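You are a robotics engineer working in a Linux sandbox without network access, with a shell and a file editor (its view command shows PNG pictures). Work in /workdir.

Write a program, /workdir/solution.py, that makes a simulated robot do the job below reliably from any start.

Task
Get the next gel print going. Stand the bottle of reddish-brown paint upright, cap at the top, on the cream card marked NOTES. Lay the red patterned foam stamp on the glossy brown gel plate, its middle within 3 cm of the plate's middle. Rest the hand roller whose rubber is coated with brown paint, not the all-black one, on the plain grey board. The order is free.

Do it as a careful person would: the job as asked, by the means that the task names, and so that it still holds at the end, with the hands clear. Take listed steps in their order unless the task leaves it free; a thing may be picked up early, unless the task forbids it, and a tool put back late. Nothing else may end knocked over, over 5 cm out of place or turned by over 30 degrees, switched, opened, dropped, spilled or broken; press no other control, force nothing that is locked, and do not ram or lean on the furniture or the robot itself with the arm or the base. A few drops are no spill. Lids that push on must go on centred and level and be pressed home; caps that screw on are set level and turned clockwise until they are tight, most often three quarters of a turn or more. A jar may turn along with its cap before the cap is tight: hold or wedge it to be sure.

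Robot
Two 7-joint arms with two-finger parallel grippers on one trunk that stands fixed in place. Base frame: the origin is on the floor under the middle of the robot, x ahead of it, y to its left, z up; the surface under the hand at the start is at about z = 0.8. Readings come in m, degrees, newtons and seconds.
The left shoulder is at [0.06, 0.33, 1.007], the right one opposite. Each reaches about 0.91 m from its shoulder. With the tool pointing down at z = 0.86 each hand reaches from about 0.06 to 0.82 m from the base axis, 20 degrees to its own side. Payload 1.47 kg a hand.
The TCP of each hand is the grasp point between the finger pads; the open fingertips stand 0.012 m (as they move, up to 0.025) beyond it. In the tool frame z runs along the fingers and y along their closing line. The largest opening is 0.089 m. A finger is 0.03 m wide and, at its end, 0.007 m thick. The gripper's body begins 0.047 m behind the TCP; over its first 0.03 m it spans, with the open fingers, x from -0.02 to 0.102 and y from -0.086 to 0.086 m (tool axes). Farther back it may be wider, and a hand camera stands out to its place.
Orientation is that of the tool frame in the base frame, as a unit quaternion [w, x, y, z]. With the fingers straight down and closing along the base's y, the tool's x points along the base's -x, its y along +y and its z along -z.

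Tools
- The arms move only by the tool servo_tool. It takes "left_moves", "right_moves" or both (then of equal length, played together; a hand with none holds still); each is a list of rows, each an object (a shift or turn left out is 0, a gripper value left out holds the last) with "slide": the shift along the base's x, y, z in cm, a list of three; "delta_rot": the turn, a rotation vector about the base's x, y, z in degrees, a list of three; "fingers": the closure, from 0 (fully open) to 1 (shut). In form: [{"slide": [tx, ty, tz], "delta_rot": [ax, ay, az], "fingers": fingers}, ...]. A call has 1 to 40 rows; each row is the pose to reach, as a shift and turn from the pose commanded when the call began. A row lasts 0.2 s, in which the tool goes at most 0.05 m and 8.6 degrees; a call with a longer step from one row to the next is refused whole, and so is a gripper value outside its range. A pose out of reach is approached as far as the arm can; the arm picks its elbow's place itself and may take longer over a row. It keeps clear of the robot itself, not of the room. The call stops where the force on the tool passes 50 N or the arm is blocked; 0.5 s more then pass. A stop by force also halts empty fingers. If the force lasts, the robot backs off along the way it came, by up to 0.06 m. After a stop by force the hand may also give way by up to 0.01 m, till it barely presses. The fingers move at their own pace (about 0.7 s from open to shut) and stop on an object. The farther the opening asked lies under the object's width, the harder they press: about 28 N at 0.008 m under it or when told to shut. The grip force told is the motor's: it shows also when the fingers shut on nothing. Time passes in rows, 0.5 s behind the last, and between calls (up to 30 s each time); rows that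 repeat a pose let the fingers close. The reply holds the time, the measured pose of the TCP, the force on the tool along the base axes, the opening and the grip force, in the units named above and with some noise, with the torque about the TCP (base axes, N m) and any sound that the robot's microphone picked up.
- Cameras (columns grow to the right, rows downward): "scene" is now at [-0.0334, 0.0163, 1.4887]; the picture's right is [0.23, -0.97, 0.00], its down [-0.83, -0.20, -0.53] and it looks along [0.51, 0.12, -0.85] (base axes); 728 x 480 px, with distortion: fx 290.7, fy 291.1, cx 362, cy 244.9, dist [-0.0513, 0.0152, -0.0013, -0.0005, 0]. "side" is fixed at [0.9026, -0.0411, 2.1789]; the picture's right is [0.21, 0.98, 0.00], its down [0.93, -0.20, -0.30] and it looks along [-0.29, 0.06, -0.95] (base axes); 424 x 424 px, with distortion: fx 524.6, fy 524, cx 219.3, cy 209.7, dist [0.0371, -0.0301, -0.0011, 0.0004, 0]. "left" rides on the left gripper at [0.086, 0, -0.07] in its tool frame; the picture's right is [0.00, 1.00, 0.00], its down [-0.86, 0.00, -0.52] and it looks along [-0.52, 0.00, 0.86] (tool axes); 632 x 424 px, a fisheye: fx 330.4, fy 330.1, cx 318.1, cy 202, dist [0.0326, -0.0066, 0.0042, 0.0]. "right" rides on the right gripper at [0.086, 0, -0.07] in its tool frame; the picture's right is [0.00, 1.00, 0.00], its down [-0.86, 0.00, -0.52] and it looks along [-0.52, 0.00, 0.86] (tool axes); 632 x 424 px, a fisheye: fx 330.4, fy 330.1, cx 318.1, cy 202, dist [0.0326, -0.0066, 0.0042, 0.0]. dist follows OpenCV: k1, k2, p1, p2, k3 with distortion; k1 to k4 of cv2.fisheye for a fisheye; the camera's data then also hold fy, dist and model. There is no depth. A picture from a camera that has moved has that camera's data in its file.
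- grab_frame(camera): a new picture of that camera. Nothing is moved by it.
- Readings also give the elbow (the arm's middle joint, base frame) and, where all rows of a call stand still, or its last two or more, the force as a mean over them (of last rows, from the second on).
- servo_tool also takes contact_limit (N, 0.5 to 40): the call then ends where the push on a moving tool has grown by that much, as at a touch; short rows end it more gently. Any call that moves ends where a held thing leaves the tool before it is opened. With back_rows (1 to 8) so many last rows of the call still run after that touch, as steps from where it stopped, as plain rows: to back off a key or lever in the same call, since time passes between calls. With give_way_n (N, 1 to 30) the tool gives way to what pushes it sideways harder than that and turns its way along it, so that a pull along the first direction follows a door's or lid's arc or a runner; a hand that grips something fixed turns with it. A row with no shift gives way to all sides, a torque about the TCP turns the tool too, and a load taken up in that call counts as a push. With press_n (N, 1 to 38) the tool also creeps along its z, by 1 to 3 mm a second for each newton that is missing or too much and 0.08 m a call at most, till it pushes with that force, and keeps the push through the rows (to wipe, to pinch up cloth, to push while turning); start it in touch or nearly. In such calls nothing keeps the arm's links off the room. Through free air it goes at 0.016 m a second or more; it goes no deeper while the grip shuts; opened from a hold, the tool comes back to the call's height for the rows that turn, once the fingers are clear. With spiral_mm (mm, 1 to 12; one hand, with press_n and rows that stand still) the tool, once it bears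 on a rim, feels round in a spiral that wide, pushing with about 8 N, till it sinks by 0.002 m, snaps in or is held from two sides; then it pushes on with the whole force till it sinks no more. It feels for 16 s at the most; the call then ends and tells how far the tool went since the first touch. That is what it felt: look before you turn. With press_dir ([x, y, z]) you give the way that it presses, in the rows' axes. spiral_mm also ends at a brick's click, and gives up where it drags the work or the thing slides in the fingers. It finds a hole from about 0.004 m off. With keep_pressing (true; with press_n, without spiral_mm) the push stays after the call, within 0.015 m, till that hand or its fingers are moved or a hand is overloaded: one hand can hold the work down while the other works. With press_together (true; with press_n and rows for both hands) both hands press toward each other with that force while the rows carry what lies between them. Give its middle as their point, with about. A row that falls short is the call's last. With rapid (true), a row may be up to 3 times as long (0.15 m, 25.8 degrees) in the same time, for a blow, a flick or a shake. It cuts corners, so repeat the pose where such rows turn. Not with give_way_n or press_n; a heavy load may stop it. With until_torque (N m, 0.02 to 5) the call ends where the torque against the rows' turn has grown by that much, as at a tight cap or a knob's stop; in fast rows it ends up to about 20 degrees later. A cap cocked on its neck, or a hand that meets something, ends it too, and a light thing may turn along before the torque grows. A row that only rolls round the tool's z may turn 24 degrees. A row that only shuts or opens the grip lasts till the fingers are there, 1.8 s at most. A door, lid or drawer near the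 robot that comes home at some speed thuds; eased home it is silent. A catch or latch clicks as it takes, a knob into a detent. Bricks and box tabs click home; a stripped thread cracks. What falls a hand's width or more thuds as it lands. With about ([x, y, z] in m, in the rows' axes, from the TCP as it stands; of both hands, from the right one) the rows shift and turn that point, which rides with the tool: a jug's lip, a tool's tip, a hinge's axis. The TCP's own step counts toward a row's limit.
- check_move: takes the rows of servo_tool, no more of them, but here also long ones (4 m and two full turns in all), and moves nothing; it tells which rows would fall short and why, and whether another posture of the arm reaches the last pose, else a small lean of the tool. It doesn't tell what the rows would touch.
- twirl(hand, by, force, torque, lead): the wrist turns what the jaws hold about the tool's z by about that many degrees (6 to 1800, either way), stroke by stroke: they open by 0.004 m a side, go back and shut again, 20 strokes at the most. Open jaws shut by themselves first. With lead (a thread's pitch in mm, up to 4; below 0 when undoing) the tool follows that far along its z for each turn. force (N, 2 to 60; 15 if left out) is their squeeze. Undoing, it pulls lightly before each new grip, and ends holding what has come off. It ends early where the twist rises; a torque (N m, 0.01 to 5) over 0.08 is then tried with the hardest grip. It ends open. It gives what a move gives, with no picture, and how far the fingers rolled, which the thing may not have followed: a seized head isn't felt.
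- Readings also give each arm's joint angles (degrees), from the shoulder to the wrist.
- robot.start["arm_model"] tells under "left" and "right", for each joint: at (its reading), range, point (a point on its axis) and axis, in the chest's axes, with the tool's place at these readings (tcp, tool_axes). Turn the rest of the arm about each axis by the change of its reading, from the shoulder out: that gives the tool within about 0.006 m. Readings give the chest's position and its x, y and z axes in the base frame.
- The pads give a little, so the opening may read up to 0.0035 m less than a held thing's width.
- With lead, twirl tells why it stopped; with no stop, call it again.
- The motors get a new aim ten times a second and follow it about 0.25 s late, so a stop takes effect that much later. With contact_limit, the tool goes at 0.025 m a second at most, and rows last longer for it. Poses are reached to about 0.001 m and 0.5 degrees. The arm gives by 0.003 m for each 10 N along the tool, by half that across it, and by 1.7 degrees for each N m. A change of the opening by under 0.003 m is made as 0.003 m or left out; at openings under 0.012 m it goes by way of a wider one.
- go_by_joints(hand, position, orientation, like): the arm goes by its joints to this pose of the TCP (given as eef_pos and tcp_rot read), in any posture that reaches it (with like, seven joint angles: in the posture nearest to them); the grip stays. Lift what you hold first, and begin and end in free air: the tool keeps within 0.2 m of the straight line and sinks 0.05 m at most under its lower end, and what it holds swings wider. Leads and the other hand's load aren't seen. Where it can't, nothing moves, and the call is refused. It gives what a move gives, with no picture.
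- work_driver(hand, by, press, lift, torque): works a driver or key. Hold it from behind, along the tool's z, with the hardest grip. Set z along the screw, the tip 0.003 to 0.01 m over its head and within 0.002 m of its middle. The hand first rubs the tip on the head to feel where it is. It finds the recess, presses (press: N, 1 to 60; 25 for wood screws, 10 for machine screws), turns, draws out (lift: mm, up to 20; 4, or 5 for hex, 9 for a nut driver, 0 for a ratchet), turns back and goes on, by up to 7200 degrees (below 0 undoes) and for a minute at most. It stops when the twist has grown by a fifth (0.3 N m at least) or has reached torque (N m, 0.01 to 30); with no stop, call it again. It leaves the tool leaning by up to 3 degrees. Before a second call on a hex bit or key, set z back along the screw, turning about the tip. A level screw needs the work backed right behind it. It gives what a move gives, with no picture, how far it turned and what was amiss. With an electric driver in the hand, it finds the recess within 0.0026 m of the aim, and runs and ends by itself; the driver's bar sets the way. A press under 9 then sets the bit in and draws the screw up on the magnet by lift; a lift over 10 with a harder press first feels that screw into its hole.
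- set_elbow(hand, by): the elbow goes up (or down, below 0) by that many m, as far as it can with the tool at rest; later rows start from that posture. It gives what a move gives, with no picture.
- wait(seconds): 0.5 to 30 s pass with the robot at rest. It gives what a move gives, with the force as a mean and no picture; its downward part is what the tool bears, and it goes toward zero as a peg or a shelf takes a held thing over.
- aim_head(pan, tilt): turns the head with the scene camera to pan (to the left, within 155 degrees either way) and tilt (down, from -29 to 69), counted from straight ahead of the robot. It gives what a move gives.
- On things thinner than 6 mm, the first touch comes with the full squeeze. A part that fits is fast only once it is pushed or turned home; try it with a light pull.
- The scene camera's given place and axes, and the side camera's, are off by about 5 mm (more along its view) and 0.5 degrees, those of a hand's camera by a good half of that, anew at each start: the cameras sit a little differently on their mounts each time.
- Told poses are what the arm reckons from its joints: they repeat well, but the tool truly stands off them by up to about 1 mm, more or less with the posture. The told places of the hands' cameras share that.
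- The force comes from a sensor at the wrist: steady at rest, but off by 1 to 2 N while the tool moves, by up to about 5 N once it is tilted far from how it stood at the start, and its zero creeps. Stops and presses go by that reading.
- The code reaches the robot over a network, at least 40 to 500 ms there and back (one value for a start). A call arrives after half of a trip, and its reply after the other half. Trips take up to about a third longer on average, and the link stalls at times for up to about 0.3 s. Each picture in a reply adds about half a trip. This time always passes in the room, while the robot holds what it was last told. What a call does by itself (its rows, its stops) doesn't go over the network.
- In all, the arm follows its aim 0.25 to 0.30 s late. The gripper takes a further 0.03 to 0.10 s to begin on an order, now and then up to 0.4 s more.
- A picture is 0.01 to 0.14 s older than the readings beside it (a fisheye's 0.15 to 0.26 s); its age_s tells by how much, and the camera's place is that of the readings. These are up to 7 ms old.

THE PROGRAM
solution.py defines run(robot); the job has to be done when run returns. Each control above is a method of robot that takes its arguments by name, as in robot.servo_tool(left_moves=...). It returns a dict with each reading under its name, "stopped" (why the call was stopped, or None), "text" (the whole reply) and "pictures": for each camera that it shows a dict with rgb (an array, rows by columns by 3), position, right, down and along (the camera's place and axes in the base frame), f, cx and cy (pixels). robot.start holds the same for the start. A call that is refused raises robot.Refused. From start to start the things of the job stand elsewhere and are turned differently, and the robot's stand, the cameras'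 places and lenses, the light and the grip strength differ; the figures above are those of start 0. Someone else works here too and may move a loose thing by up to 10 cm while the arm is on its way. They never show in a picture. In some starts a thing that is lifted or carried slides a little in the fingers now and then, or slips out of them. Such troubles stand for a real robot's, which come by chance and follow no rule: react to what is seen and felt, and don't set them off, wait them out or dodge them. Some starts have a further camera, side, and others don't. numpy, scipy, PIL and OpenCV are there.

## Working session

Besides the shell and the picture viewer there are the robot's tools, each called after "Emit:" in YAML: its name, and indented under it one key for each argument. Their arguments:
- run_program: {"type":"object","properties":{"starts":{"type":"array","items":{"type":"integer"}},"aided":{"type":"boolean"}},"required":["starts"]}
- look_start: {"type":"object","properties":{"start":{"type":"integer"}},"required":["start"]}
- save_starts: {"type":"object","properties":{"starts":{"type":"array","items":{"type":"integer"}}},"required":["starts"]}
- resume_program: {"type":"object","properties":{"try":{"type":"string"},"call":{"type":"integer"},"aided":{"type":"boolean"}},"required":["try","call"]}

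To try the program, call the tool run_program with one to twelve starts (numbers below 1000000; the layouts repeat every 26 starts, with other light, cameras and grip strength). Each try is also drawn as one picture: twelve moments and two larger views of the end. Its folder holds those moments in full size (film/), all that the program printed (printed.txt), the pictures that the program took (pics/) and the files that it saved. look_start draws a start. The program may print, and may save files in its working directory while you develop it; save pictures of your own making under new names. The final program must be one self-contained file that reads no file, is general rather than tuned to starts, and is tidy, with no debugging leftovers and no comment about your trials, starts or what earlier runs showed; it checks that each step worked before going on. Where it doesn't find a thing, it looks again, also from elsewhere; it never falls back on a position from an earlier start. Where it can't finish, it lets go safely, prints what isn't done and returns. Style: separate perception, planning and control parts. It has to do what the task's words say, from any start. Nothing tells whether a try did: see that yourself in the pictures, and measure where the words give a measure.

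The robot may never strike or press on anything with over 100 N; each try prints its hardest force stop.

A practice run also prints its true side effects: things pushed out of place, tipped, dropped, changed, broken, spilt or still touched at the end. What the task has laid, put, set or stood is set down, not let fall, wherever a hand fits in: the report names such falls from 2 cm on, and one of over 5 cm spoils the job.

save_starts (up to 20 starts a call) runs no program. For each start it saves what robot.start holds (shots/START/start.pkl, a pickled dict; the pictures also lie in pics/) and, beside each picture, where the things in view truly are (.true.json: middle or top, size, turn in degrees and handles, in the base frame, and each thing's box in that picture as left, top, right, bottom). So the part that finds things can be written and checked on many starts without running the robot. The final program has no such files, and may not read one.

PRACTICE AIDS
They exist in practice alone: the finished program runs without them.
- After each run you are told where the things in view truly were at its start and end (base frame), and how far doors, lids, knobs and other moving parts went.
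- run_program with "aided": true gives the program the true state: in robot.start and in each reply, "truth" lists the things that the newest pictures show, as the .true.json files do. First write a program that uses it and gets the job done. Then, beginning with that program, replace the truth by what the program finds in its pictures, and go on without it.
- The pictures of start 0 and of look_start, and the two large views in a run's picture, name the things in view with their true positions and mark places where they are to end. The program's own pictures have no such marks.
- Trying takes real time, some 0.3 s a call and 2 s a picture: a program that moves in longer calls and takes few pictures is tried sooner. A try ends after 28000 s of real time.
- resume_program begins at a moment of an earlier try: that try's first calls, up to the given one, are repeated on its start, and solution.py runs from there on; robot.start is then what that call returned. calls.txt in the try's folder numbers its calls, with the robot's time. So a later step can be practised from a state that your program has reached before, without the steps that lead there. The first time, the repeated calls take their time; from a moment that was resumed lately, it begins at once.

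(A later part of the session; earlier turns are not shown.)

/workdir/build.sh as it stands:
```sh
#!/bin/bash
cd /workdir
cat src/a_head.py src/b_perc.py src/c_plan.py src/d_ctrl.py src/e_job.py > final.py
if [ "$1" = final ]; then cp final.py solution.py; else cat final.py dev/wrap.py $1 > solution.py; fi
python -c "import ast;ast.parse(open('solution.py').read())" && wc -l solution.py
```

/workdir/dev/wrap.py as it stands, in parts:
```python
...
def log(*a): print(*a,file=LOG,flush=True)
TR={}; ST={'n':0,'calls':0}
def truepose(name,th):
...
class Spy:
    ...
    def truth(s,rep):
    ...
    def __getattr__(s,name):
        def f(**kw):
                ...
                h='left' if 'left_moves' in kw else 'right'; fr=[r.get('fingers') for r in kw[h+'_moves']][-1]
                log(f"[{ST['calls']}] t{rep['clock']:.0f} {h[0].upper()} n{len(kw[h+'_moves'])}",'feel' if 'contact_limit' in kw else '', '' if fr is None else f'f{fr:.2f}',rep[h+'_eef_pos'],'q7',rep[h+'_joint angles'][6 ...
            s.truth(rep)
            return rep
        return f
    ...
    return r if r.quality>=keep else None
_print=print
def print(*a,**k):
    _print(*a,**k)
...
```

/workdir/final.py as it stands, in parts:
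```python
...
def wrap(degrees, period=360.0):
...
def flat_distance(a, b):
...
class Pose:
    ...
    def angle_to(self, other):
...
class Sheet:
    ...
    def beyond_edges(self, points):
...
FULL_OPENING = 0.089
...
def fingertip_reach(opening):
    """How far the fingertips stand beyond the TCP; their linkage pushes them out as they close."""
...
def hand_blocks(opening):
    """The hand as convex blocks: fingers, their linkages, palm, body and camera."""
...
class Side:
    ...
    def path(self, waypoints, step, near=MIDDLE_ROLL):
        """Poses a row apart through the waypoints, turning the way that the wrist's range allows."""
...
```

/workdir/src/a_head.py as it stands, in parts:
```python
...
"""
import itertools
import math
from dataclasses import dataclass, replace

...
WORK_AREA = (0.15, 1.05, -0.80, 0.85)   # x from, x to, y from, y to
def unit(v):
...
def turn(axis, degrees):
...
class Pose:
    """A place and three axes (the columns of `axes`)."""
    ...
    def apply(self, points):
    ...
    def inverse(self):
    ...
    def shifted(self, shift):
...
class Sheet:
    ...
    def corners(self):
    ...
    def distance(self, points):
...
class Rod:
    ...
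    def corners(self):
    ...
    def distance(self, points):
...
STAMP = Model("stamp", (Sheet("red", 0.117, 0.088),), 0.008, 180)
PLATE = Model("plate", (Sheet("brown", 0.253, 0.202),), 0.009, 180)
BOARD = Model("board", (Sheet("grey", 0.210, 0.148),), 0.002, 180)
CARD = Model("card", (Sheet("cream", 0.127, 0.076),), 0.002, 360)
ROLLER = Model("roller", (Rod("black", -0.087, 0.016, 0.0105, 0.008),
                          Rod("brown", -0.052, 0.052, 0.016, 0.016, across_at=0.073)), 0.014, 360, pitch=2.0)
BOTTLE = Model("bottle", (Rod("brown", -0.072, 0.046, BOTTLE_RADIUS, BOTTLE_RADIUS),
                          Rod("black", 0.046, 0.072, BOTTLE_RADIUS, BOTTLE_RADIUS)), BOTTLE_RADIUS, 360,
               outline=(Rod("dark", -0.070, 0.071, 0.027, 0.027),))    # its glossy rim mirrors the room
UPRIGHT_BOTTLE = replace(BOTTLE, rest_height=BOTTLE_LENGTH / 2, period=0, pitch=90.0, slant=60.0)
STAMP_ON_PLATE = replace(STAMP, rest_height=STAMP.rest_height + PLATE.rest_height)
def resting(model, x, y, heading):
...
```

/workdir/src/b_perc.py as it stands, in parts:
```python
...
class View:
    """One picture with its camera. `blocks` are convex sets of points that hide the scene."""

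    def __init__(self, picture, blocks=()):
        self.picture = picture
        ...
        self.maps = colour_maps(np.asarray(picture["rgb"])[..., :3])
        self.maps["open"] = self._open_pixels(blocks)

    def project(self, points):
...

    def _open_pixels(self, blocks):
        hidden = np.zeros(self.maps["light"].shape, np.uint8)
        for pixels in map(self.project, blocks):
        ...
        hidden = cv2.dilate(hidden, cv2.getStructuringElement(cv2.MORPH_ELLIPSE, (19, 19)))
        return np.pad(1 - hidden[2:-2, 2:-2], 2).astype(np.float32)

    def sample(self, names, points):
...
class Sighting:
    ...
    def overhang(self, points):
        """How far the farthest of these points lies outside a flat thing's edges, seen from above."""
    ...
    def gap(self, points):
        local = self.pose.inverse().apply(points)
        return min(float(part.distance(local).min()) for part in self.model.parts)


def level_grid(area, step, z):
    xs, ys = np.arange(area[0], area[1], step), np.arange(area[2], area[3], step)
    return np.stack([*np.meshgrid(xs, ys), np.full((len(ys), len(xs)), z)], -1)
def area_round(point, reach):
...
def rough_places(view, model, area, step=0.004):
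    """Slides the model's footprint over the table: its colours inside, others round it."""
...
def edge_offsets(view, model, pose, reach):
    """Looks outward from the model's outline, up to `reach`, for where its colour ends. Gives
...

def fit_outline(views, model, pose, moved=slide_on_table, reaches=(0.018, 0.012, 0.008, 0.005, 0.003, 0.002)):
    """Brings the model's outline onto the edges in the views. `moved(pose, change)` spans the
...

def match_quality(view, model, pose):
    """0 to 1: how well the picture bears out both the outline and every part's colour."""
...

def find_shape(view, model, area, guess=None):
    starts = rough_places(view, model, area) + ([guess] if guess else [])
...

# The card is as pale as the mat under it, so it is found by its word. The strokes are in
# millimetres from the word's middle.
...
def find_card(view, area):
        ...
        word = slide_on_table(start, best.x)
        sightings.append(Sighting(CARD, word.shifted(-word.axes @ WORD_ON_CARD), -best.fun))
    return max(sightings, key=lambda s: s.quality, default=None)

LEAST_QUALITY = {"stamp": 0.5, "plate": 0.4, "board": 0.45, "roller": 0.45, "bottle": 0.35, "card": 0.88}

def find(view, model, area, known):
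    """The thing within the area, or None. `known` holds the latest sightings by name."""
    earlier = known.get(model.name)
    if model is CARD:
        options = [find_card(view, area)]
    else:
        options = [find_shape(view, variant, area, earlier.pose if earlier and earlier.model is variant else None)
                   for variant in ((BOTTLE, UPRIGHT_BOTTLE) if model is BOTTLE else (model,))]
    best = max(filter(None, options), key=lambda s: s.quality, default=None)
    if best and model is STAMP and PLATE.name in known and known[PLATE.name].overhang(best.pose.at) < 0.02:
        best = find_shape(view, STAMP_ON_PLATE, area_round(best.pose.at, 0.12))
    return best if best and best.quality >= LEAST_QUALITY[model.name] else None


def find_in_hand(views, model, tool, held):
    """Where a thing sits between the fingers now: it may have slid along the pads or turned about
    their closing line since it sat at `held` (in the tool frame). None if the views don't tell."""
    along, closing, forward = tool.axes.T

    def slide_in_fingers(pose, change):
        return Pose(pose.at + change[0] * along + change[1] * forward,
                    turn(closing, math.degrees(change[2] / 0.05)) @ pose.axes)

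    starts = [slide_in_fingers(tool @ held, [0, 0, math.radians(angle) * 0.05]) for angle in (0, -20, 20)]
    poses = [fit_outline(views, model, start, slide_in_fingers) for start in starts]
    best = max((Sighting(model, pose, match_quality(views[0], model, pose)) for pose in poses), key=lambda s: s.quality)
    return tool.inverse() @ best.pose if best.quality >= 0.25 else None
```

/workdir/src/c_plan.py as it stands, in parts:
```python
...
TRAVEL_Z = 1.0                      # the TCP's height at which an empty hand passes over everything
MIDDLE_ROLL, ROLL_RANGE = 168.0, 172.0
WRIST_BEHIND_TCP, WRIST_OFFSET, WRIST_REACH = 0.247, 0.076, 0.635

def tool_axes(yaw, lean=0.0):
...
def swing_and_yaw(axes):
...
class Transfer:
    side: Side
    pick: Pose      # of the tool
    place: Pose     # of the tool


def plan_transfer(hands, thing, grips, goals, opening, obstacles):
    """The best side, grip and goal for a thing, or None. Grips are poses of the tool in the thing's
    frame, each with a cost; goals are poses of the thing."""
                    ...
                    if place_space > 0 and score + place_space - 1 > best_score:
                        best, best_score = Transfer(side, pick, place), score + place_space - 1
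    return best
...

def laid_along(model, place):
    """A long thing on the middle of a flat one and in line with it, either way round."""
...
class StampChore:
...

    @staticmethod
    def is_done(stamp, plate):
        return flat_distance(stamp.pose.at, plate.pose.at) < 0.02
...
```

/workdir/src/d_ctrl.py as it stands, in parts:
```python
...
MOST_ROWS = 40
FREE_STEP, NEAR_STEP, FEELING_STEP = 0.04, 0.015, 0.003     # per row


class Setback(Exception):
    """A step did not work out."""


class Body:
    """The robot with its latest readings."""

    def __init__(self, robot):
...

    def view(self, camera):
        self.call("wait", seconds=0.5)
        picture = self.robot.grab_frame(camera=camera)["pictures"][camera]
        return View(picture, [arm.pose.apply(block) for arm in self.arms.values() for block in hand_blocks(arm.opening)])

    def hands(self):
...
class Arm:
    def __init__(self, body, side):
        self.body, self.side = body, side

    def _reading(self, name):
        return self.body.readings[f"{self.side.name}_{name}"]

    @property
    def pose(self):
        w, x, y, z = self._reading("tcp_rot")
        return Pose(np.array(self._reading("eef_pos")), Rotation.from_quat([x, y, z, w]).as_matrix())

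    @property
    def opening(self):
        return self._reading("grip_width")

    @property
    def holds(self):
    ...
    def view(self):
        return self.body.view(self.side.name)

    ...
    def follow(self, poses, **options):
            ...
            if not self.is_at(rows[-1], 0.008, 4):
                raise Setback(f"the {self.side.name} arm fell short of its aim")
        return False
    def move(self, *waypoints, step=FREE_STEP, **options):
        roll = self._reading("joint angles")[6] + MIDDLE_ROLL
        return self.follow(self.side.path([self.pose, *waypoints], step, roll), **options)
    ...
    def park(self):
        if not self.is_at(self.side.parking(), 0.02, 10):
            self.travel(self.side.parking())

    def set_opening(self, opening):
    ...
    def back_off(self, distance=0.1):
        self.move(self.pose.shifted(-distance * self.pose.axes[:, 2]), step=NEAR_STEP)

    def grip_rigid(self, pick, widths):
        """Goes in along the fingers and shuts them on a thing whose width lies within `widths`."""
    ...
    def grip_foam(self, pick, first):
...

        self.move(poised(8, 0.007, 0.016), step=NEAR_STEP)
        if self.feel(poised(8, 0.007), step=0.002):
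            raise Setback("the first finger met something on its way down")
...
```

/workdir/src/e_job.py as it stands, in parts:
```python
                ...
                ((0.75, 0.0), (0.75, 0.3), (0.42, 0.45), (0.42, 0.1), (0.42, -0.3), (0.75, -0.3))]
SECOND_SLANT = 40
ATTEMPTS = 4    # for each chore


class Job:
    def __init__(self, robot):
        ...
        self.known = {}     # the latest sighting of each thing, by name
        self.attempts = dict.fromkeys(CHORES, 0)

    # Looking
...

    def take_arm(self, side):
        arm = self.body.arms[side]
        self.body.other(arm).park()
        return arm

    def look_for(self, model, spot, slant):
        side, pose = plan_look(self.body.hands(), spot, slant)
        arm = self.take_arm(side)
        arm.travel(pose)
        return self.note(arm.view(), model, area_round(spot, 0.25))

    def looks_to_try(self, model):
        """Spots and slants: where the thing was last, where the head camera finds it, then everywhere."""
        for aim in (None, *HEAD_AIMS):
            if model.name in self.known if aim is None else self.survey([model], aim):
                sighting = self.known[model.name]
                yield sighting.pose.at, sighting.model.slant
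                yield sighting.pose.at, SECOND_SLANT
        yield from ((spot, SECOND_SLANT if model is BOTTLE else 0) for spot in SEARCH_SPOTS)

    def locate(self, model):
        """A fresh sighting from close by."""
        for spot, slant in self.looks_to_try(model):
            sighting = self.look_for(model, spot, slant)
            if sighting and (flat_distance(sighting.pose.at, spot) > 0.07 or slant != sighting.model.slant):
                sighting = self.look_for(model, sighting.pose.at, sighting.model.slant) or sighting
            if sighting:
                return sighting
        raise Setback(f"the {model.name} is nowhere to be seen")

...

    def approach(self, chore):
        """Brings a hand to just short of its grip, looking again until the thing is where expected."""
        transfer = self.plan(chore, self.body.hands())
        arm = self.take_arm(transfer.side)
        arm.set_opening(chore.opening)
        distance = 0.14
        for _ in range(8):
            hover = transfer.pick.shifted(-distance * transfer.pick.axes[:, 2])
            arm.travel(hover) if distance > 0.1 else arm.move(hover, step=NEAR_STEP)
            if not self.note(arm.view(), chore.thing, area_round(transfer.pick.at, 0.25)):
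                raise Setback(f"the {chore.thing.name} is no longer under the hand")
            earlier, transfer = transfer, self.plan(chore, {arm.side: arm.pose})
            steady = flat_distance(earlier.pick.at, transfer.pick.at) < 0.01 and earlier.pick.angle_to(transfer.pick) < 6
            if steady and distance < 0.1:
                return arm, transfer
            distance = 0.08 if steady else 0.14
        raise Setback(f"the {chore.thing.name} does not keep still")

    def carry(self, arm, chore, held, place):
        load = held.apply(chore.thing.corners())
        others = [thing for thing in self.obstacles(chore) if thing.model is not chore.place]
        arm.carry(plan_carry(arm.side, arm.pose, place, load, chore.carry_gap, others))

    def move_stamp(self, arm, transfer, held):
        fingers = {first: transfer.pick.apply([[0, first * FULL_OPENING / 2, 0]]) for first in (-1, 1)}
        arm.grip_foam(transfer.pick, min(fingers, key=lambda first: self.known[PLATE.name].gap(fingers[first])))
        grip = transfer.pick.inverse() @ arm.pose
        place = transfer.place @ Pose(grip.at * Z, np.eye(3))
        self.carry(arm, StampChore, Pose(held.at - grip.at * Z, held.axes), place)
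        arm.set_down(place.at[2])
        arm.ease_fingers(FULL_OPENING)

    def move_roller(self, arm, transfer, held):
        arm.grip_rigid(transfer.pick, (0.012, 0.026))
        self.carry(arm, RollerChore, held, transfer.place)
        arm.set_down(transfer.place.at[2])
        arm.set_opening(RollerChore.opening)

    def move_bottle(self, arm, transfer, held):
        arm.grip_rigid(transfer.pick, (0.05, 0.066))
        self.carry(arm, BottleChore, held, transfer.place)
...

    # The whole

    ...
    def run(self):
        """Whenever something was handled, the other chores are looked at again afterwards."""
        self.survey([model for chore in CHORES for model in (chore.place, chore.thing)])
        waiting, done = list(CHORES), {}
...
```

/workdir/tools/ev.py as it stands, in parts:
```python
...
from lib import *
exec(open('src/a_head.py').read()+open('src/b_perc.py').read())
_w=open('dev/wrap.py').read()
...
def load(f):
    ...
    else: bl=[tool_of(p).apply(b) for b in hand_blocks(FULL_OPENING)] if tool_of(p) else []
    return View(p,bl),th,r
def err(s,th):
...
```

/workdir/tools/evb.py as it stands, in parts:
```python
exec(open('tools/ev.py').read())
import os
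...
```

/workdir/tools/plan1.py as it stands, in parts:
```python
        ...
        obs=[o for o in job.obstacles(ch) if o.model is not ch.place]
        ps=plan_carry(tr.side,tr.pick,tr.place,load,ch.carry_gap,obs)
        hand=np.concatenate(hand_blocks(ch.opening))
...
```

```bash
cd /workdir && python - <<'EOF'
import re
def sub(f,a,b,n=1):
    s=open(f).read(); assert s.count(a)>=1,(f,a); open(f,'w').write(s.replace(a,b) if n==0 else s.replace(a,b,n))
sub('src/a_head.py','import itertools\nimport math\n','import copy\nimport itertools\nimport math\nfrom contextlib import suppress\n')
P='src/b_perc.py'
sub(P,'''    """One picture with its camera. `blocks` are convex sets of points that hide the scene."""

    def __init__(self, picture, blocks=()):''','''    """One picture with its camera and its colour maps. The map "open" tells which pixels count."""

    def __init__(self, picture):''')
sub(P,'''        self.maps["open"] = self._open_pixels(blocks)
''','''        self.maps["open"] = np.pad(np.ones_like(self.maps["light"])[2:-2, 2:-2], 2)
''')
sub(P,'''    def _open_pixels(self, blocks):
        hidden''','''    def without(self, blocks):
        """This view less the pixels that are covered by `blocks`, which are convex sets of points."""
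        hidden''')
sub(P,'''        return np.pad(1 - hidden[2:-2, 2:-2], 2).astype(np.float32)
''','''        view = copy.copy(self)
        view.maps = dict(self.maps, open=self.maps["open"] * (1 - hidden))
        return view
''')
sub(P,'''        return min(float(part.distance(local).min()) for part in self.model.parts)
''','''        return min(float(part.distance(local).min()) for part in self.model.parts)

    def blocks(self):
        return [self.pose.apply(part.corners()) for part in self.model.parts]
''')
s=open(P).read()
a=s.index('def fit_outline'); b=s.index('def match_quality')
s=s[:a]+s[b:]
a=s.index('def find_shape'); b=s.index('# The card is as pale')
s=s[:a]+'''def fit_outline(view, model, pose, moved=slide_on_table, slack=0.012):
    """Brings the model's outline onto the edges in the view. `moved(pose, change)` spans the three
    ways in which the thing is free to move, each scaled like a length. As the camera's place is
    known only roughly, the thing may also seem nearer or farther than it is, by up to `slack`."""
    depth, seeming = 0.0, pose
    for reach in (0.018, 0.012, 0.008, 0.005, 0.003, 0.002):
        points, normals, offsets, contrast = edge_offsets(view, model, seeming, reach)
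        shifts = [(moved(pose, 1e-4 * way).apply(points) - pose.apply(points)) / 1e-4 for way in np.eye(3)]
        slopes = np.stack([np.sum(shift * normals, 1) for shift in (*shifts, unit(pose.at - view.eye))], 1)
        damping = np.diag([0.05, 0.05, 0.05, 0.15 if slack and reach < 0.015 else 1e6])
        change = np.zeros(4)
        for scale in (reach, reach / 2, reach / 3):
            weighted = slopes.T * np.clip(contrast - 0.2, 0, 0.5) / (1 + ((offsets - slopes @ change) / scale) ** 2)
            change = np.linalg.solve(weighted @ slopes + damping, weighted @ offsets - damping[3] * depth)
        pose, depth = moved(pose, change), float(np.clip(depth + change[3], -slack, slack))
        seeming = pose.shifted(depth * unit(pose.at - view.eye))
    return Sighting(model, pose, match_quality(view, model, seeming))


def best_of(sightings):
    return max(filter(None, sightings), key=lambda sighting: sighting.quality, default=None)


def find_shape(view, model, area, guess=None):
    starts = rough_places(view, model, area) + ([guess] if guess else [])
    return best_of(fit_outline(view, model, start) for start in starts)


'''+s[b:]
s=s.replace('''-best.fun))
    return max(sightings, key=lambda s: s.quality, default=None)''','''-best.fun))
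    return best_of(sightings)''')
a=s.index('def find(view')
s=s[:a]+'''def find(view, model, area, known):
    """The thing within the area, or None. `known` holds the latest sightings by name."""
    earlier = known.get(model.name)
    if model in (PLATE, BOARD):
        view = view.without([block for thing in (STAMP, ROLLER, BOTTLE) if thing.name in known
                             for block in known[thing.name].blocks()])
    if model is CARD:
        best = find_card(view, area)
    else:
        best = best_of(find_shape(view, variant, area, earlier.pose if earlier and earlier.model is variant else None)
                       for variant in ((BOTTLE, UPRIGHT_BOTTLE) if model is BOTTLE else (model,)))
    if best and model is STAMP and PLATE.name in known and known[PLATE.name].overhang(best.pose.at) < 0.01:
        best = find_shape(view, STAMP_ON_PLATE, area_round(best.pose.at, 0.12))
    return best if best and best.quality >= LEAST_QUALITY[model.name] else None


def find_in_hand(view, model, tool, held):
    """Where a thing sits between the fingers now: it may have slid along the pads or turned about
    their closing line since it sat at `held` (in the tool frame). None if the view doesn't tell."""
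    along, closing, forward = tool.axes.T

    def slide_in_fingers(pose, change):
        return Pose(pose.at + change[0] * along + change[1] * forward,
                    turn(closing, math.degrees(change[2] / 0.05)) @ pose.axes)

    best = best_of(fit_outline(view, model, slide_in_fingers(tool @ held, [slide / 2, slide, 0]), slide_in_fingers, 0)
                   for slide in (0, 0.012, 0.024))
    return tool.inverse() @ best.pose if best.quality >= 0.25 else None
'''
open(P,'w').write(s)
sub('tools/ev.py','return View(p,bl),th,r','return View(p).without(bl),th,r')
EOF
cat > tools/eva.py <<'EOF'
# replays every logged sighting of the given runs with the present perception
exec(open('tools/ev.py').read())
import re,os
from multiprocessing import Pool
M={m.name:m for m in (STAMP,PLATE,BOARD,CARD,ROLLER,BOTTLE)}
def one(d):
    out=[]; known={}; f=None; TH={}
    for l in open(d+'/log.txt'):
        m=re.match(r'\[\d+\] snap (\d+) (\w+)',l)
        if m: f=f'{d}/snap_{int(m[1]):02d}_{m[2]}.pkl'; v=None; continue
        m=re.match(r'\s+see (\w+)\^? (?:q(\S+)|none)',l)
        if not m or m[1] not in WANT: continue
        if v is None: v,th,_=load(f); TH.update(th)
        mod=M[m[1]]; tp=truepose(mod.name,TH)
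        for n in ('stamp','roller','bottle','plate'):
            t=truepose(n,TH)
            if t and n!=mod.name:
                mm=UPRIGHT_BOTTLE if n=='bottle' and t[1] is None else M[n]; known[n]=Sighting(mm,resting(mm,t[0][0],t[0][1],t[1] or 0),1)
        known.pop(mod.name,None)
        for k in LEAST_QUALITY: LEAST_QUALITY[k]=-1
        r=find(v,mod,WORK_AREA if 'scene' in f or not tp else area_round(tp[0],0.25),known)
        e=err(r,TH) if r else None
        out.append((mod.name+('^' if r and r.model is not mod else ''),'scene' if 'scene' in f else 'hand',f[5:-4],float(m[2] or 0),r.quality if r else 0,np.linalg.norm(e[0]) if e else 99,abs(e[1]) if e else 99))
    return out
WANT=sys.argv[1].split(',') if sys.argv[1]!='all' else ['stamp','plate','board','roller','bottle']
ds=[d for p in sys.argv[2:] for d in sorted(glob.glob(f'runs/{p}*')) if os.path.exists(d+'/log.txt')]
with Pool(2) as p: R=[x for o in p.map(one,ds) for x in o]
for k in sorted({(r[0],r[1]) for r in R}):
    a=[r for r in R if (r[0],r[1])==k]; A=np.array([r[3:] for r in a])
    print(k,len(a),f'oldq min {A[:,0].min():.2f} med {np.median(A[:,0]):.2f} | q min {A[:,1].min():.2f} p10 {np.percentile(A[:,1],10):.2f} med {np.median(A[:,1]):.2f} | err med {np.median(A[:,2]):.0f} max {A[:,2].max():.0f} | ang med {np.median(A[:,3]):.1f} max {A[:,3].max():.1f}')
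    bad=[r for r in a if r[4]<0.55 or r[5]>(12 if k[1]=='hand' else 30) or r[6]>6]
    for r in bad[:8]: print('     ',r[2],*np.round(r[3:],2))
EOF
time OMP_NUM_THREADS=1 python tools/eva.py all 010
```

```text
('board', 'hand') 22 oldq min 0.46 med 0.69 | q min 0.66 p10 0.69 med 0.93 | err med 2 max 8 | ang med 0.3 max 0.9
('board', 'scene') 6 oldq min 0.90 med 0.98 | q min 0.93 p10 0.95 med 0.99 | err med 7 max 11 | ang med 0.5 max 0.8
('bottle', 'hand') 35 oldq min 0.20 med 0.73 | q min 0.31 p10 0.44 med 0.87 | err med 5 max 10 | ang med 0.7 max 3.6
      010_start4/snap_28_left 0.21 0.34 5.0 3.6
      010_start4/snap_32_left 0.22 0.33 5.1 3.0
      010_start4/snap_36_left 0.22 0.34 5.1 3.3
      010_start4/snap_40_left 0.2 0.31 5.1 3.2
('bottle', 'scene') 6 oldq min 0.89 med 1.00 | q min 0.91 p10 0.95 med 1.00 | err med 8 max 15 | ang med 0.0 max 0.0
('bottle^', 'hand') 14 oldq min 0.47 med 0.76 | q min 0.45 p10 0.49 med 0.76 | err med 1 max 7 | ang med 0.0 max 0.0
      010_start3/snap_22_left 0.47 0.45 1.0 0.0
      010_start3/snap_27_left 0.49 0.45 1.0 0.0
('plate', 'hand') 29 oldq min 0.45 med 0.71 | q min 0.87 p10 0.87 med 0.88 | err med 4 max 8 | ang med 0.1 max 0.5
('plate', 'scene') 6 oldq min 0.71 med 0.92 | q min 0.91 p10 0.92 med 0.93 | err med 99 max 99 | ang med 99.0 max 99.0
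      010_start1/snap_01_scene 0.92 0.93 99.0 99.0
      010_start3/snap_01_scene 0.71 0.91 99.0 99.0
      010_start4/snap_01_scene 0.93 0.93 99.0 99.0
      010_start5/snap_01_scene 0.92 0.93 99.0 99.0
      010_start6/snap_01_scene 0.91 0.93 99.0 99.0
      010_start7/snap_01_scene 0.86 0.92 99.0 99.0
('roller', 'hand') 44 oldq min 0.61 med 0.89 | q min 0.80 p10 0.84 med 0.94 | err med 3 max 8 | ang med 0.2 max 1.1
('roller', 'scene') 6 oldq min 0.70 med 0.90 | q min 0.72 p10 0.76 med 0.90 | err med 7 max 10 | ang med 0.4 max 1.1
('stamp', 'hand') 47 oldq min 0.39 med 0.77 | q min 0.96 p10 0.98 med 0.99 | err med 6 max 10 | ang med 0.2 max 0.5
('stamp', 'scene') 6 oldq min 0.96 med 0.97 | q min 0.96 p10 0.96 med 0.98 | err med 3 max 15 | ang med 0.3 max 0.4
('stamp^', 'hand') 12 oldq min 0.59 med 0.96 | q min 0.68 p10 0.73 med 0.98 | err med 2 max 6 | ang med 0.2 max 0.5
real	0m17.755s
user	0m32.497s
sys	0m0.479s
```

```bash
cd /workdir && cat > tools/cal.py <<'EOF'
exec(open('tools/ev.py').read())
import re
M={m.name:m for m in (STAMP,PLATE,BOARD,CARD,ROLLER,BOTTLE)}
for d in sorted(glob.glob(f'runs/{sys.argv[1]}*')):
    print(d); n=0
    for l in open(d+'/log.txt'):
        m=re.match(r'\[\d+\] snap (\d+) (\w+)',l)
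        if m: f=f'{d}/snap_{int(m[1]):02d}_{m[2]}.pkl'; continue
        m=re.match(r'\s+see (\w+) q',l)
        if not m or 'left' not in f or m[1] not in('stamp','plate','card') or 'REJ' in l: continue
        v,th,rd=load(f); mod=M[m[1]]; tp=truepose(mod.name,th)
        if not tp: continue
        r=find(v,mod,area_round(tp[0],0.2),{}); T=rpose(rd,'left')
        if not r: continue
        e=(r.pose.at-tp[0])*[1000,1000,0]; n+=1
        if n<7: print('  ',m[1],'err cam',np.round(v.axes@e),'tool',np.round(T.axes.T@e),'ray',np.round(v.axes@unit(tp[0]-v.eye),2),'d %.2f'%np.linalg.norm(tp[0]-v.eye))
EOF
python tools/cal.py 010
```

```text
runs/010_start1
   stamp err cam [-2. -3. -0.] tool [ 3. -2.  2.] ray [0.   0.01 1.  ] d 0.30
   plate err cam [-3. -2.  0.] tool [ 2. -3.  1.] ray [0.02 0.02 1.  ] d 0.30
   stamp err cam [-2. -3. -2.] tool [ 4. -2. -0.] ray [-0.01 -0.15  0.99] d 0.24
   stamp err cam [-2. -4.  0.] tool [ 3. -2.  2.] ray [0.01 0.01 1.  ] d 0.30
   plate err cam [-3. -4.  0.] tool [ 3. -3.  2.] ray [0.   0.03 1.  ] d 0.30
   stamp err cam [-3. -3. -2.] tool [ 4. -3.  0.] ray [ 0.01 -0.15  0.99] d 0.24
runs/010_start3
   stamp err cam [-1.  1. -0.] tool [-1. -1. -0.] ray [-0.02  0.01  1.  ] d 0.30
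   plate err cam [-1.  1.  0.] tool [-0. -1. -0.] ray [-0.    0.02  1.  ] d 0.30
   stamp err cam [-0.  1.  1.] tool [-1. -0. -0.] ray [ 0.01 -0.16  0.99] d 0.24
   stamp err cam [-1.  1.  0.] tool [-1. -1.  0.] ray [ 0.   -0.05  1.  ] d 0.18
   plate err cam [-2.  2. -0.] tool [-2. -2. -1.] ray [0.   0.01 1.  ] d 0.30
   card err cam [-1.  1.  0.] tool [-1. -1. -0.] ray [-0.02  0.02  1.  ] d 0.30
runs/010_start4
   stamp err cam [-4. -7. -6.] tool [10. -4. -1.] ray [ 0.01 -0.01  1.  ] d 0.32
   plate err cam [-4. -6. -0.] tool [ 5. -4.  3.] ray [0.02 0.   1.  ] d 0.30
   stamp err cam [-3. -7. -0.] tool [ 6. -3.  3.] ray [-0.03  0.02  1.  ] d 0.30
   plate err cam [-4. -7.  0.] tool [ 6. -4.  4.] ray [0.01 0.04 1.  ] d 0.30
   stamp err cam [-3. -7.  0.] tool [ 6. -3.  4.] ray [0.01 0.03 1.  ] d 0.30
   plate err cam [-4. -7.  0.] tool [ 6. -4.  4.] ray [-0.    0.03  1.  ] d 0.30
runs/010_start5
   stamp err cam [-1. -2. -0.] tool [ 2. -1.  1.] ray [-0.  0.  1.] d 0.30
   plate err cam [-2. -2.  0.] tool [ 2. -2.  1.] ray [0.   0.01 1.  ] d 0.30
   stamp err cam [-1. -1. -0.] tool [ 1. -1. -0.] ray [-0.01 -0.16  0.99] d 0.24
   stamp err cam [-1. -1. -1.] tool [ 1. -1.  0.] ray [ 0.   -0.04  1.  ] d 0.18
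   plate err cam [-1. -1. -0.] tool [ 1. -1.  0.] ray [-0.01  0.01  1.  ] d 0.30
   plate err cam [-1. -0.  0.] tool [ 0. -1.  0.] ray [0.01 0.   1.  ] d 0.30
runs/010_start6
   stamp err cam [-4. -5. -0.] tool [ 4. -4.  2.] ray [-0.    0.01  1.  ] d 0.30
   plate err cam [-4. -5.  0.] tool [ 4. -4.  3.] ray [0.01 0.01 1.  ] d 0.30
   stamp err cam [-4. -5. -3.] tool [ 6. -4.  0.] ray [-0.02 -0.15  0.99] d 0.24
   stamp err cam [-3. -6. -3.] tool [ 7. -3. -0.] ray [ 0.02 -0.02  1.  ] d 0.18
   stamp err cam [-3. -5. -0.] tool [ 4. -3.  2.] ray [-0.22 -0.15  0.96] d 0.31
   stamp err cam [-4. -5.  0.] tool [ 4. -4.  3.] ray [0.   0.03 1.  ] d 0.30
runs/010_start7
   stamp err cam [-1.  0. -0.] tool [-0. -1. -0.] ray [-0.03 -0.04  1.  ] d 0.30
   plate err cam [-1.  0. -0.] tool [-0. -1. -0.] ray [-0.03  0.01  1.  ] d 0.30
   stamp err cam [-1. -0. -0.] tool [ 0. -1. -0.] ray [ 0.   -0.16  0.99] d 0.24
   stamp err cam [-0. -0. -0.] tool [ 0. -0. -0.] ray [ 0.   -0.05  1.  ] d 0.18
   stamp err cam [-1.  1.  0.] tool [-0. -1. -0.] ray [-0.26  0.05  0.97] d 0.31
   stamp err cam [-1.  1. -0.] tool [-0. -1. -0.] ray [ 0. -0.  1.] d 0.30
```

```bash
cd /workdir && python - <<'EOF'
def sub(f,a,b,n=1):
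    s=open(f).read(); assert s.count(a)>=1,(f,a); open(f,'w').write(s.replace(a,b) if n==0 else s.replace(a,b,n))
P='src/b_perc.py'
sub(P,'''    """One picture with its camera and its colour maps. The map "open" tells which pixels count."""

    def __init__(self, picture):
        self.picture = picture
        self.eye = np.asarray(picture["position"], float)
        self.axes = np.array([picture["right"], picture["down"], picture["along"]], float)
''','''    """One picture with its camera and its colour maps. The map "open" tells which pixels count.
    `mount_error` is how far the camera truly sits from its told place, along its own axes."""

    def __init__(self, picture, mount_error=(0, 0, 0)):
        self.picture = picture
        self.axes = np.array([picture["right"], picture["down"], picture["along"]], float)
        self.eye = np.asarray(picture["position"], float) + np.asarray(mount_error) @ self.axes
''')
sub(P,'''def find_in_hand(''','''def mount_error(views, sightings):
    """How far a camera sits from its told place, from two looks at one thing from different sides."""
    def effect(view, sighting):
        ray = sighting.pose.at - view.eye
        return (view.axes.T - np.outer(ray / ray[2], view.axes[:, 2]))[:2]

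    first, second = map(effect, views, sightings)
    slopes, apart = first - second, (sightings[1].pose.at - sightings[0].pose.at)[:2]
    return np.linalg.solve(slopes.T @ slopes + 0.05 * np.eye(3), slopes.T @ apart)


def find_in_hand(''')
C='src/c_plan.py'
sub(C,'MIDDLE_ROLL, ROLL_RANGE = 168.0, 172.0\n','MIDDLE_ROLL, ROLL_RANGE = 178.0, 168.0\n')
sub(C,'''    pick: Pose      # of the tool
    place: Pose     # of the tool
''','''    pick: Pose      # of the tool
    goal: Pose      # of the thing

    def short_of_pick(self, distance):
        return self.pick.shifted(-distance * self.pick.axes[:, 2])
''')
sub(C,'Transfer(side, pick, place), score','Transfer(side, pick, goal), score')
s=open(C).read()
a=s.index('def laid_along'); b=s.index('    @staticmethod\n    def grip(spin')
s=s[:a]+'''def laid_on(place, model, angle):
    """A long thing on the middle of a flat one and at that angle to it, either way round."""
    return [resting(model, *place.pose.at[:2], place.pose.heading + angle + flip).shifted(place.model.rest_height * Z)
            for flip in (0, 180)]


# A chore tells what goes where, when that is done, and the choices of grips and goals in the
# order in which they are tried. `widths` are those between which a rigid thing is held.

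class StampChore:
    words = "the red stamp is not on the middle of the gel plate"
    thing, place = STAMP, PLATE
    opening, widths, carry_gap = FULL_OPENING, None, 0.03

    @staticmethod
    def is_done(stamp, plate):
        return flat_distance(stamp.pose.at, plate.pose.at) < 0.02

    @staticmethod
    def choices(stamp, plate):
        """Gripped across its width, the fingertips just clear of what it lies on. It passes the plate's
        edge end first, so that there is room for the fingers wherever it might come to lie."""
        height = fingertip_reach(FULL_OPENING) + 0.0025 - STAMP.rest_height
        over_end, over_side = plate.model.parts[0].beyond_edges(plate.pose.inverse().apply(stamp.pose.at))
        yield ([(Pose(np.array([x, 0, height]), tool_axes(yaw)), 10 * abs(x))
                for x in (0, -0.015, 0.015, -0.03, 0.03, -0.042, 0.042) for yaw in (0, 180)],
               laid_on(plate, STAMP, 90 if over_side > over_end else 0))


class RollerChore:
    words = "the brown roller is not on the grey board"
    thing, place = ROLLER, BOARD
    opening, widths, carry_gap = 0.045, (0.012, 0.026), 0.028

    @staticmethod
    def is_done(roller, board):
        feet = [[-0.08, 0, 0], [0.073, -0.05, 0], [0.073, 0.05, 0]]
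        return board.overhang(roller.pose.apply(feet)) < -0.002

    @staticmethod
    def choices(roller, board):
        """Gripped by the handle, as near to the heavy rubber as there is room."""
        yield [(Pose(np.array([x, 0, 0.014]), tool_axes(yaw)), 15 * abs(x - 0.003))
               for x in (0.003, -0.012, -0.027) for yaw in (0, 180)], laid_on(board, ROLLER, 0)


class BottleChore:
    words = "the paint bottle does not stand on the NOTES card"
    thing, place = BOTTLE, CARD
    opening, widths, carry_gap = FULL_OPENING, (0.05, 0.066), 0.028

    @staticmethod
    def is_done(bottle, card):
        return bottle.model is UPRIGHT_BOTTLE and flat_distance(bottle.pose.at, card.pose.at) < 0.018

'''+s[b:]
open(C,'w').write(s)

D='src/d_ctrl.py'
sub(D,'''# per row

''','''# per row
PARKED_JOINTS = (-62, -29, 0, 126, 0, 83, -91)              # with the elbow straight up

''')
sub(D,'''    """A step did not work out."""
''','''    """A step did not work out."""


class OutOfReach(Setback):
    """The arm did not get to its aim, though nothing stopped it."""
''')
sub(D,'''    def view(self, camera):
        self.call("wait", seconds=0.5)
        picture = self.robot.grab_frame(camera=camera)["pictures"][camera]
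        return View(picture, [arm.pose.apply(block) for arm in self.arms.values() for block in hand_blocks(arm.opening)])
''','''    def view(self, camera, mount_error=(0, 0, 0)):
        self.call("wait", seconds=0.5)
        view = View(self.robot.grab_frame(camera=camera)["pictures"][camera], mount_error)
        return view.without([arm.pose.apply(block) for arm in self.arms.values() for block in hand_blocks(arm.opening)])
''')
sub(D,'''        self.body, self.side = body, side
''','''        self.body, self.side = body, side
        self.mount_error = np.zeros(3)      # of its camera
''')
sub(D,'''    @property
    def opening(self):''','''    @property
    def joints(self):
        return np.array(self._reading("joint angles"))

    @property
    def elbow_sags(self):
        return abs(self.joints[2]) > 45

    @property
    def opening(self):''')
sub(D,'return self.body.view(self.side.name)','return self.body.view(self.side.name, self.mount_error)')
sub(D,'raise Setback(f"the {self.side.name} arm fell short','raise OutOfReach(f"the {self.side.name} arm fell short')
sub(D,'self._reading("joint angles")[6] + MIDDLE_ROLL','self.joints[6] + MIDDLE_ROLL')
sub(D,'''        if not self.is_at(self.side.parking(), 0.02, 10):
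            self.travel(self.side.parking())
''','''        """Out of the way and open, and back in the posture from which the arm drifts as it works."""
        parking = self.side.parking()
        if not self.is_at(parking, 0.02, 10):
            with suppress(OutOfReach):
                self.travel(parking)
        if abs(self.joints - PARKED_JOINTS).max() > 25:
            x, y, z, w = Rotation.from_matrix(parking.axes).as_quat().tolist()
            stopped = self.body.call("go_by_joints", hand=self.side.name, position=parking.at.tolist(),
                                     orientation=[w, x, y, z], like=list(PARKED_JOINTS))
            if stopped:
                raise Setback(f"the {self.side.name} arm was {stopped}")
''')
sub(D,'''        self.move(poised(8, 0.007, 0.016), step=NEAR_STEP)
        if self.feel(poised(8, 0.007), step=0.002):''','''        self.move(poised(8, 0.008, 0.016), step=NEAR_STEP)
        if self.feel(poised(8, 0.008), step=0.002):''')
sub(D,'"""Out of the way and open, and back','"""Out of the way, and back')
sub(D,'''        self.move(self.pose.shifted(-distance * self.pose.axes[:, 2]), step=NEAR_STEP)
''','''        self.move(self.pose.shifted(-distance * self.pose.axes[:, 2]), step=NEAR_STEP)
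        self.set_opening(FULL_OPENING)
''')

E='src/e_job.py'
sub(E,'ATTEMPTS = 4 ','ATTEMPTS = 6 ')
sub(E,'''        self.attempts = dict.fromkeys(CHORES, 0)
''','''        self.calibrated = set()
        self.attempts = dict.fromkeys(CHORES, 0)
''')
s=open(E).read()
a=s.index('    def take_arm'); b=s.index('    def looks_to_try')
s=s[:a]+'''    def take_arm(self, side):
        arm = self.body.arms[side]
        self.body.other(arm).park()
        if arm.elbow_sags:
            arm.park()
        return arm

    def calibrate(self, arm, view, sighting):
        """Looks at a thing again from its other side, which shows how the hand's camera is mounted."""
        self.calibrated.add(arm)
        yaws = swing_and_yaw(arm.pose.axes)[1] + np.arange(120, 241, 20)
        arm.travel(plan_look({arm.side: arm.pose}, sighting.pose.at, 0, yaws)[1])
        other_view = arm.view()
        other = find_shape(other_view, sighting.model, area_round(sighting.pose.at, 0.15), sighting.pose)
        if other.quality > CLEAR_QUALITY and flat_distance(other.pose.at, sighting.pose.at) < 0.025:
            arm.mount_error = mount_error((view, other_view), (sighting, other))

    def look_for(self, model, spot, slant):
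        side, pose = plan_look(self.body.hands(), spot, slant)
        arm = self.take_arm(side)
        arm.travel(pose)
        view = arm.view()
        sighting = self.note(view, model, area_round(spot, 0.25))
        if arm not in self.calibrated and model in (STAMP, PLATE, BOARD) and sighting and sighting.quality > CLEAR_QUALITY:
            self.calibrate(arm, view, sighting)
            sighting = self.note(arm.view(), model, area_round(spot, 0.25))
        return sighting

'''+s[b:]
s=s.replace('SECOND_SLANT = 40\n','SECOND_SLANT = 40\nCLEAR_QUALITY = 0.7\n')
a=s.index('    def approach'); b=s.index('    # The whole')
s=s[:a]+'''    def approach(self, chore):
        """Brings a hand to just short of its grip, looking again until the thing is where expected."""
        transfer = self.plan(chore, self.body.hands())
        arm = self.take_arm(transfer.side)
        for _ in range(5):
            arm.travel(transfer.short_of_pick(0.14))
            if not self.note(arm.view(), chore.thing, area_round(transfer.pick.at, 0.25)):
                raise Setback(f"the {chore.thing.name} is no longer under the hand")
            earlier, transfer = transfer, self.plan(chore, {arm.side: arm.pose})
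            if flat_distance(earlier.pick.at, transfer.pick.at) < 0.015 and earlier.pick.angle_to(transfer.pick) < 8:
                arm.set_opening(chore.opening)
                arm.move(transfer.short_of_pick(0.08), step=NEAR_STEP)
                return arm, transfer
        raise Setback(f"the {chore.thing.name} does not keep still")

    def grip(self, arm, chore, pick):
        """Grips the thing and gives its pose in the tool frame; the fingers have centred it."""
        if chore.widths:
            arm.grip_rigid(pick, chore.widths)
        else:
            tips = {side: pick.apply([[0, side * FULL_OPENING / 2, 0]]) for side in (-1, 1)}
            arm.grip_foam(pick, min(tips, key=lambda side: self.known[PLATE.name].gap(tips[side])))
        held = arm.pose.inverse() @ self.known[chore.thing.name].pose
        return held.shifted(-held.at[1] * Y)

    def deliver(self, arm, chore, held, goal):
        """Carries what is held to its goal, sets it down and opens the fingers."""
        others = [thing for thing in self.obstacles(chore) if thing.model is not chore.place]
        if chore is BottleChore:
            find_in_hand(arm.view(), BOTTLE, arm.pose, held)
        place = goal @ held.inverse()
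        arm.carry(plan_carry(arm.side, arm.pose, place, held.apply(chore.thing.corners()), chore.carry_gap, others))
        if chore is BottleChore:
            find_in_hand(arm.view(), BOTTLE, arm.pose, held)
        arm.set_down(place.at[2])
        if chore.widths:
            arm.set_opening(chore.opening)
        else:
            arm.ease_fingers(chore.opening)

    def transfer(self, chore):
        arm, transfer = self.approach(chore)
        held = self.grip(arm, chore, transfer.pick)
        try:
            self.deliver(arm, chore, held, transfer.goal)
        finally:
            left_at = arm.pose @ held
            model = UPRIGHT_BOTTLE if left_at.axes[2, 0] > 0.7 else chore.thing
            self.known[model.name] = Sighting(model, resting(model, *left_at.at[:2], left_at.heading), 0)
        arm.back_off()

'''+s[b:]
s=s.replace('for model in (chore.place, chore.thing)])','for model in (chore.thing, chore.place)])')
open(E,'w').write(s)

W='dev/wrap.py'
sub(W,"rep[h+'_eef_pos'],'q7',rep[h+'_joint angles'][6],","rep[h+'_eef_pos'],'q',[round(x) for x in rep[h+'_joint angles']],'ez',rep[h+'_elbow'][2],")
sub(W,"            s.truth(rep)\n            return rep","            if name=='go_by_joints': h=kw['hand']; log(f\"[{ST['calls']}] t{rep['clock']:.0f} GBJ {h}\",[round(x) for x in rep[h+'_joint angles']],rep['stopped'] or '')\n            s.truth(rep)\n            return rep")
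sub(W,"_print=print\n",'''_me=mount_error
def mount_error(v,s):
    r=_me(v,s); log('   CAL',np.round(r*1000,1)); return r
_fih=find_in_hand
def find_in_hand(view,model,tool,held):
    r=_fih(view,model,tool,held); tp=truepose('bottle',TR)
    pickle.dump((tool.at,tool.axes,held.at,held.axes,view.eye),open(f"held_{ST['n']:02d}.pkl",'wb'))
    log('   INHAND snap',ST['n'],'thought',np.round(held.at*1000),'seen',r and np.round(r.at*1000),r and round(r.angle_to(held),1),'true',np.round(tool.inverse().apply(tp[0])*1000)); return r
_print=print
''')
s=open('tools/plan1.py').read().replace('tr.place','(tr.goal@held.inverse())'); open('tools/plan1.py','w').write(s)
EOF
./build.sh && python tools/plan1.py
```

```text
1236 solution.py
 0 | l x  0 e1.0/1.0 r167>113 h130 n38 c 92/ 84 | r x  3 e0.9/1.0 r 47> 91 h 69 n35 c 47/ 70 | l x 15 e0.9/1.0 r 48>123 h 58 n58 c 51/ 43 lean28 0.3s
 1 | l x  0 e1.0/1.0 r185>116 h123 n42 c 92/ 84 | r x  3 e1.0/1.0 r216>159 h 51 n19 c 47/ 55 | l x 15 e0.9/1.0 r 47>123 h 58 n57 c 37/ 55 lean28 0.3s
 2 | l x  0 e1.0/1.0 r120>116 h 79 n25 c123/ 92 | r x  3 e1.0/1.0 r 71>182 h 81 n44 c 45/ 69 | l x 15 e0.9/0.8 r 47>185 h 58 n73 c 41/ 39 lean28 0.3s
 3 | l x  0 e1.0/1.0 r147>113 h159 n40 c 77/ 81 | r x  3 e1.0/1.0 r175>216 h 35 n34 c  2/ 43 | l x 15 e0.9/1.0 r 48>103 h 58 n55 c 43/ 59 lean28 0.3s
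 4 | l x  0 e1.0/1.0 r163>113 h 67 n32 c 92/ 84 | r x  3 e0.9/1.0 r 47>132 h 69 n37 c 47/ 70 | l x 15 e0.9/1.0 r 48>124 h 27 n58 c 60/ 30 lean28 0.3s
 5 | l x  0 e1.0/1.0 r190>113 h239 n50 c123/ 92 | r x  3 e1.0/1.0 r 59> 83 h 68 n24 c 24/ 69 | l x 15 e0.9/1.0 r 48> 99 h 52 n61 c 65/ 53 lean28 0.3s
 6 | l x  0 e1.0/1.0 r219>291 h212 n28 c 99/137 | r x  3 e1.0/1.0 r144>208 h 55 n37 c 34/ 60 | l x 15 e0.8/1.0 r 44>137 h 58 n51 c 84/ 59 lean28 0.3s
 7 | l x  0 e1.0/1.0 r170>122 h187 n43 c123/ 92 | r x  3 e1.0/1.0 r 69> 63 h 90 n22 c 75/ 94 | l x 15 e1.0/1.0 r 55> 88 h 58 n55 c 48/ 59 lean28 0.3s
 8 | l x  0 e1.0/1.0 r213>293 h 44 n27 c 92/134 | r x  3 e1.0/1.0 r227>193 h 51 n23 c 46/ 55 | l x 15 e0.9/1.0 r 48>120 h 58 n59 c 39/ 59 lean28 0.3s
 9 | l x  0 e1.0/1.0 r190>121 h145 n41 c 70/ 71 | r x  3 e1.0/1.0 r214>249 h 46 n31 c 25/ 47 | l x 15 e1.0/0.9 r 50>181 h 58 n54 c 48/ 59 lean28 0.3s
10 | l x  0 e1.0/1.0 r188>119 h248 n51 c 82/ 74 | r x  3 e1.0/1.0 r208>192 h 29 n21 c 30/ 37 | l x 15 e1.0/1.0 r 51>146 h 58 n59 c 68/ 59 lean28 0.3s
11 | l x  0 e1.0/1.0 r147>113 h223 n44 c123/ 92 | r x  3 e1.0/1.0 r 74>176 h 69 n45 c 59/ 71 | l x 15 e0.9/1.0 r 48> 93 h 58 n49 c 39/ 59 lean28 0.3s
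12 | l x  0 e1.0/1.0 r153>119 h215 n42 c 92/ 84 | r x  3 e1.0/1.0 r221>219 h 51 n28 c 47/ 55 | l x 15 e1.0/1.0 r 51>109 h 58 n54 c 41/ 59 lean28 0.3s
13 | l x  0 e1.0/1.0 r159>124 h140 n37 c 92/ 84 | r x  3 e1.0/1.0 r215>262 h 51 n32 c 47/ 55 | l x 15 e1.0/1.0 r 54> 89 h 58 n52 c 19/ 32 lean28 0.3s
14 | l x  0 e1.0/1.0 r 49>119 h160 n27 c 83/ 80 | r x  3 e1.0/1.0 r125> 69 h 22 n21 c 37/ 29 | l x 15 e1.0/1.0 r 51>106 h 58 n55 c 55/ 59 lean28 0.3s
15 | l x  0 e1.0/1.0 r171>116 h230 n47 c103/ 90 | r x  3 e1.0/1.0 r218>155 h 15 n25 c 11/ 24 | l x 15 e0.9/1.0 r 47>140 h 58 n47 c 58/ 59 lean28 0.3s
16 | l x  0 e1.0/1.0 r226>299 h200 n27 c123/139 | r x  3 e1.0/1.0 r 74>155 h 69 n37 c 35/ 69 | l x 15 e1.0/1.0 r 51>126 h 58 n57 c 59/ 59 lean28 0.3s
17 | l x  0 e1.0/1.0 r169>116 h183 n45 c123/ 92 | r x  3 e1.0/1.0 r223>223 h 31 n34 c 43/ 36 | l x 15 e1.0/1.0 r 52> 86 h 58 n57 c 40/ 59 lean28 0.3s
18 | l x  0 e1.0/1.0 r223>127 h279 n58 c 92/ 84 | l x  3 e1.0/1.0 r 66> 58 h 69 n12 c 45/ 70 | l x 15 e1.0/1.0 r 58> 98 h 35 n52 c 49/ 35 lean28 0.3s
19 | l x  0 e1.0/1.0 r180>119 h 99 n38 c123/ 93 | r x  3 e1.0/1.0 r202>264 h 22 n35 c  4/ 31 | l x 15 e1.0/1.0 r 52>108 h 58 n54 c 55/ 60 lean28 0.3s
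20 | l x  0 e1.0/1.0 r218>296 h209 n26 c123/165 | r x  3 e1.0/1.0 r 50>170 h 66 n48 c 24/ 68 | l x 15 e1.0/1.0 r 52>101 h 58 n59 c 50/ 59 lean28 0.3s
21 | l x  0 e1.0/1.0 r224>301 h206 n30 c123/165 | r x  3 e1.0/1.0 r 59>139 h 69 n44 c 10/ 65 | l x 15 e1.0/0.9 r 50>166 h 58 n65 c 25/ 59 lean28 0.3s
22 | l x  0 e1.0/1.0 r 58>116 h 84 n21 c 92/ 84 | r x  3 e1.0/1.0 r 53>189 h 69 n56 c 47/ 70 | l x 15 e1.0/1.0 r 52>103 h 58 n57 c 47/ 59 lean28 0.3s
23 | l x  0 e1.0/1.0 r135>111 h 65 n27 c 92/ 84 | r x  3 e1.0/1.0 r222>171 h 51 n19 c 47/ 56 | l x 15 e0.8/1.0 r 44>118 h 58 n56 c 56/ 59 lean28 0.3s
24 | l x  0 e1.0/1.0 r169>124 h134 n36 c111/ 92 | r x  3 e1.0/1.0 r216>302 h 18 n48 c 16/ 25 | l x 15 e1.0/1.0 r 54>107 h 58 n57 c 27/ 59 lean28 0.4s
25 | l x  0 e1.0/1.0 r226>296 h 85 n24 c 92/134 | r x  3 e1.0/1.0 r216>275 h 51 n39 c 47/ 55 | l x 15 e0.9/1.0 r 47>103 h 58 n54 c 19/ 59 lean28 0.3s
```

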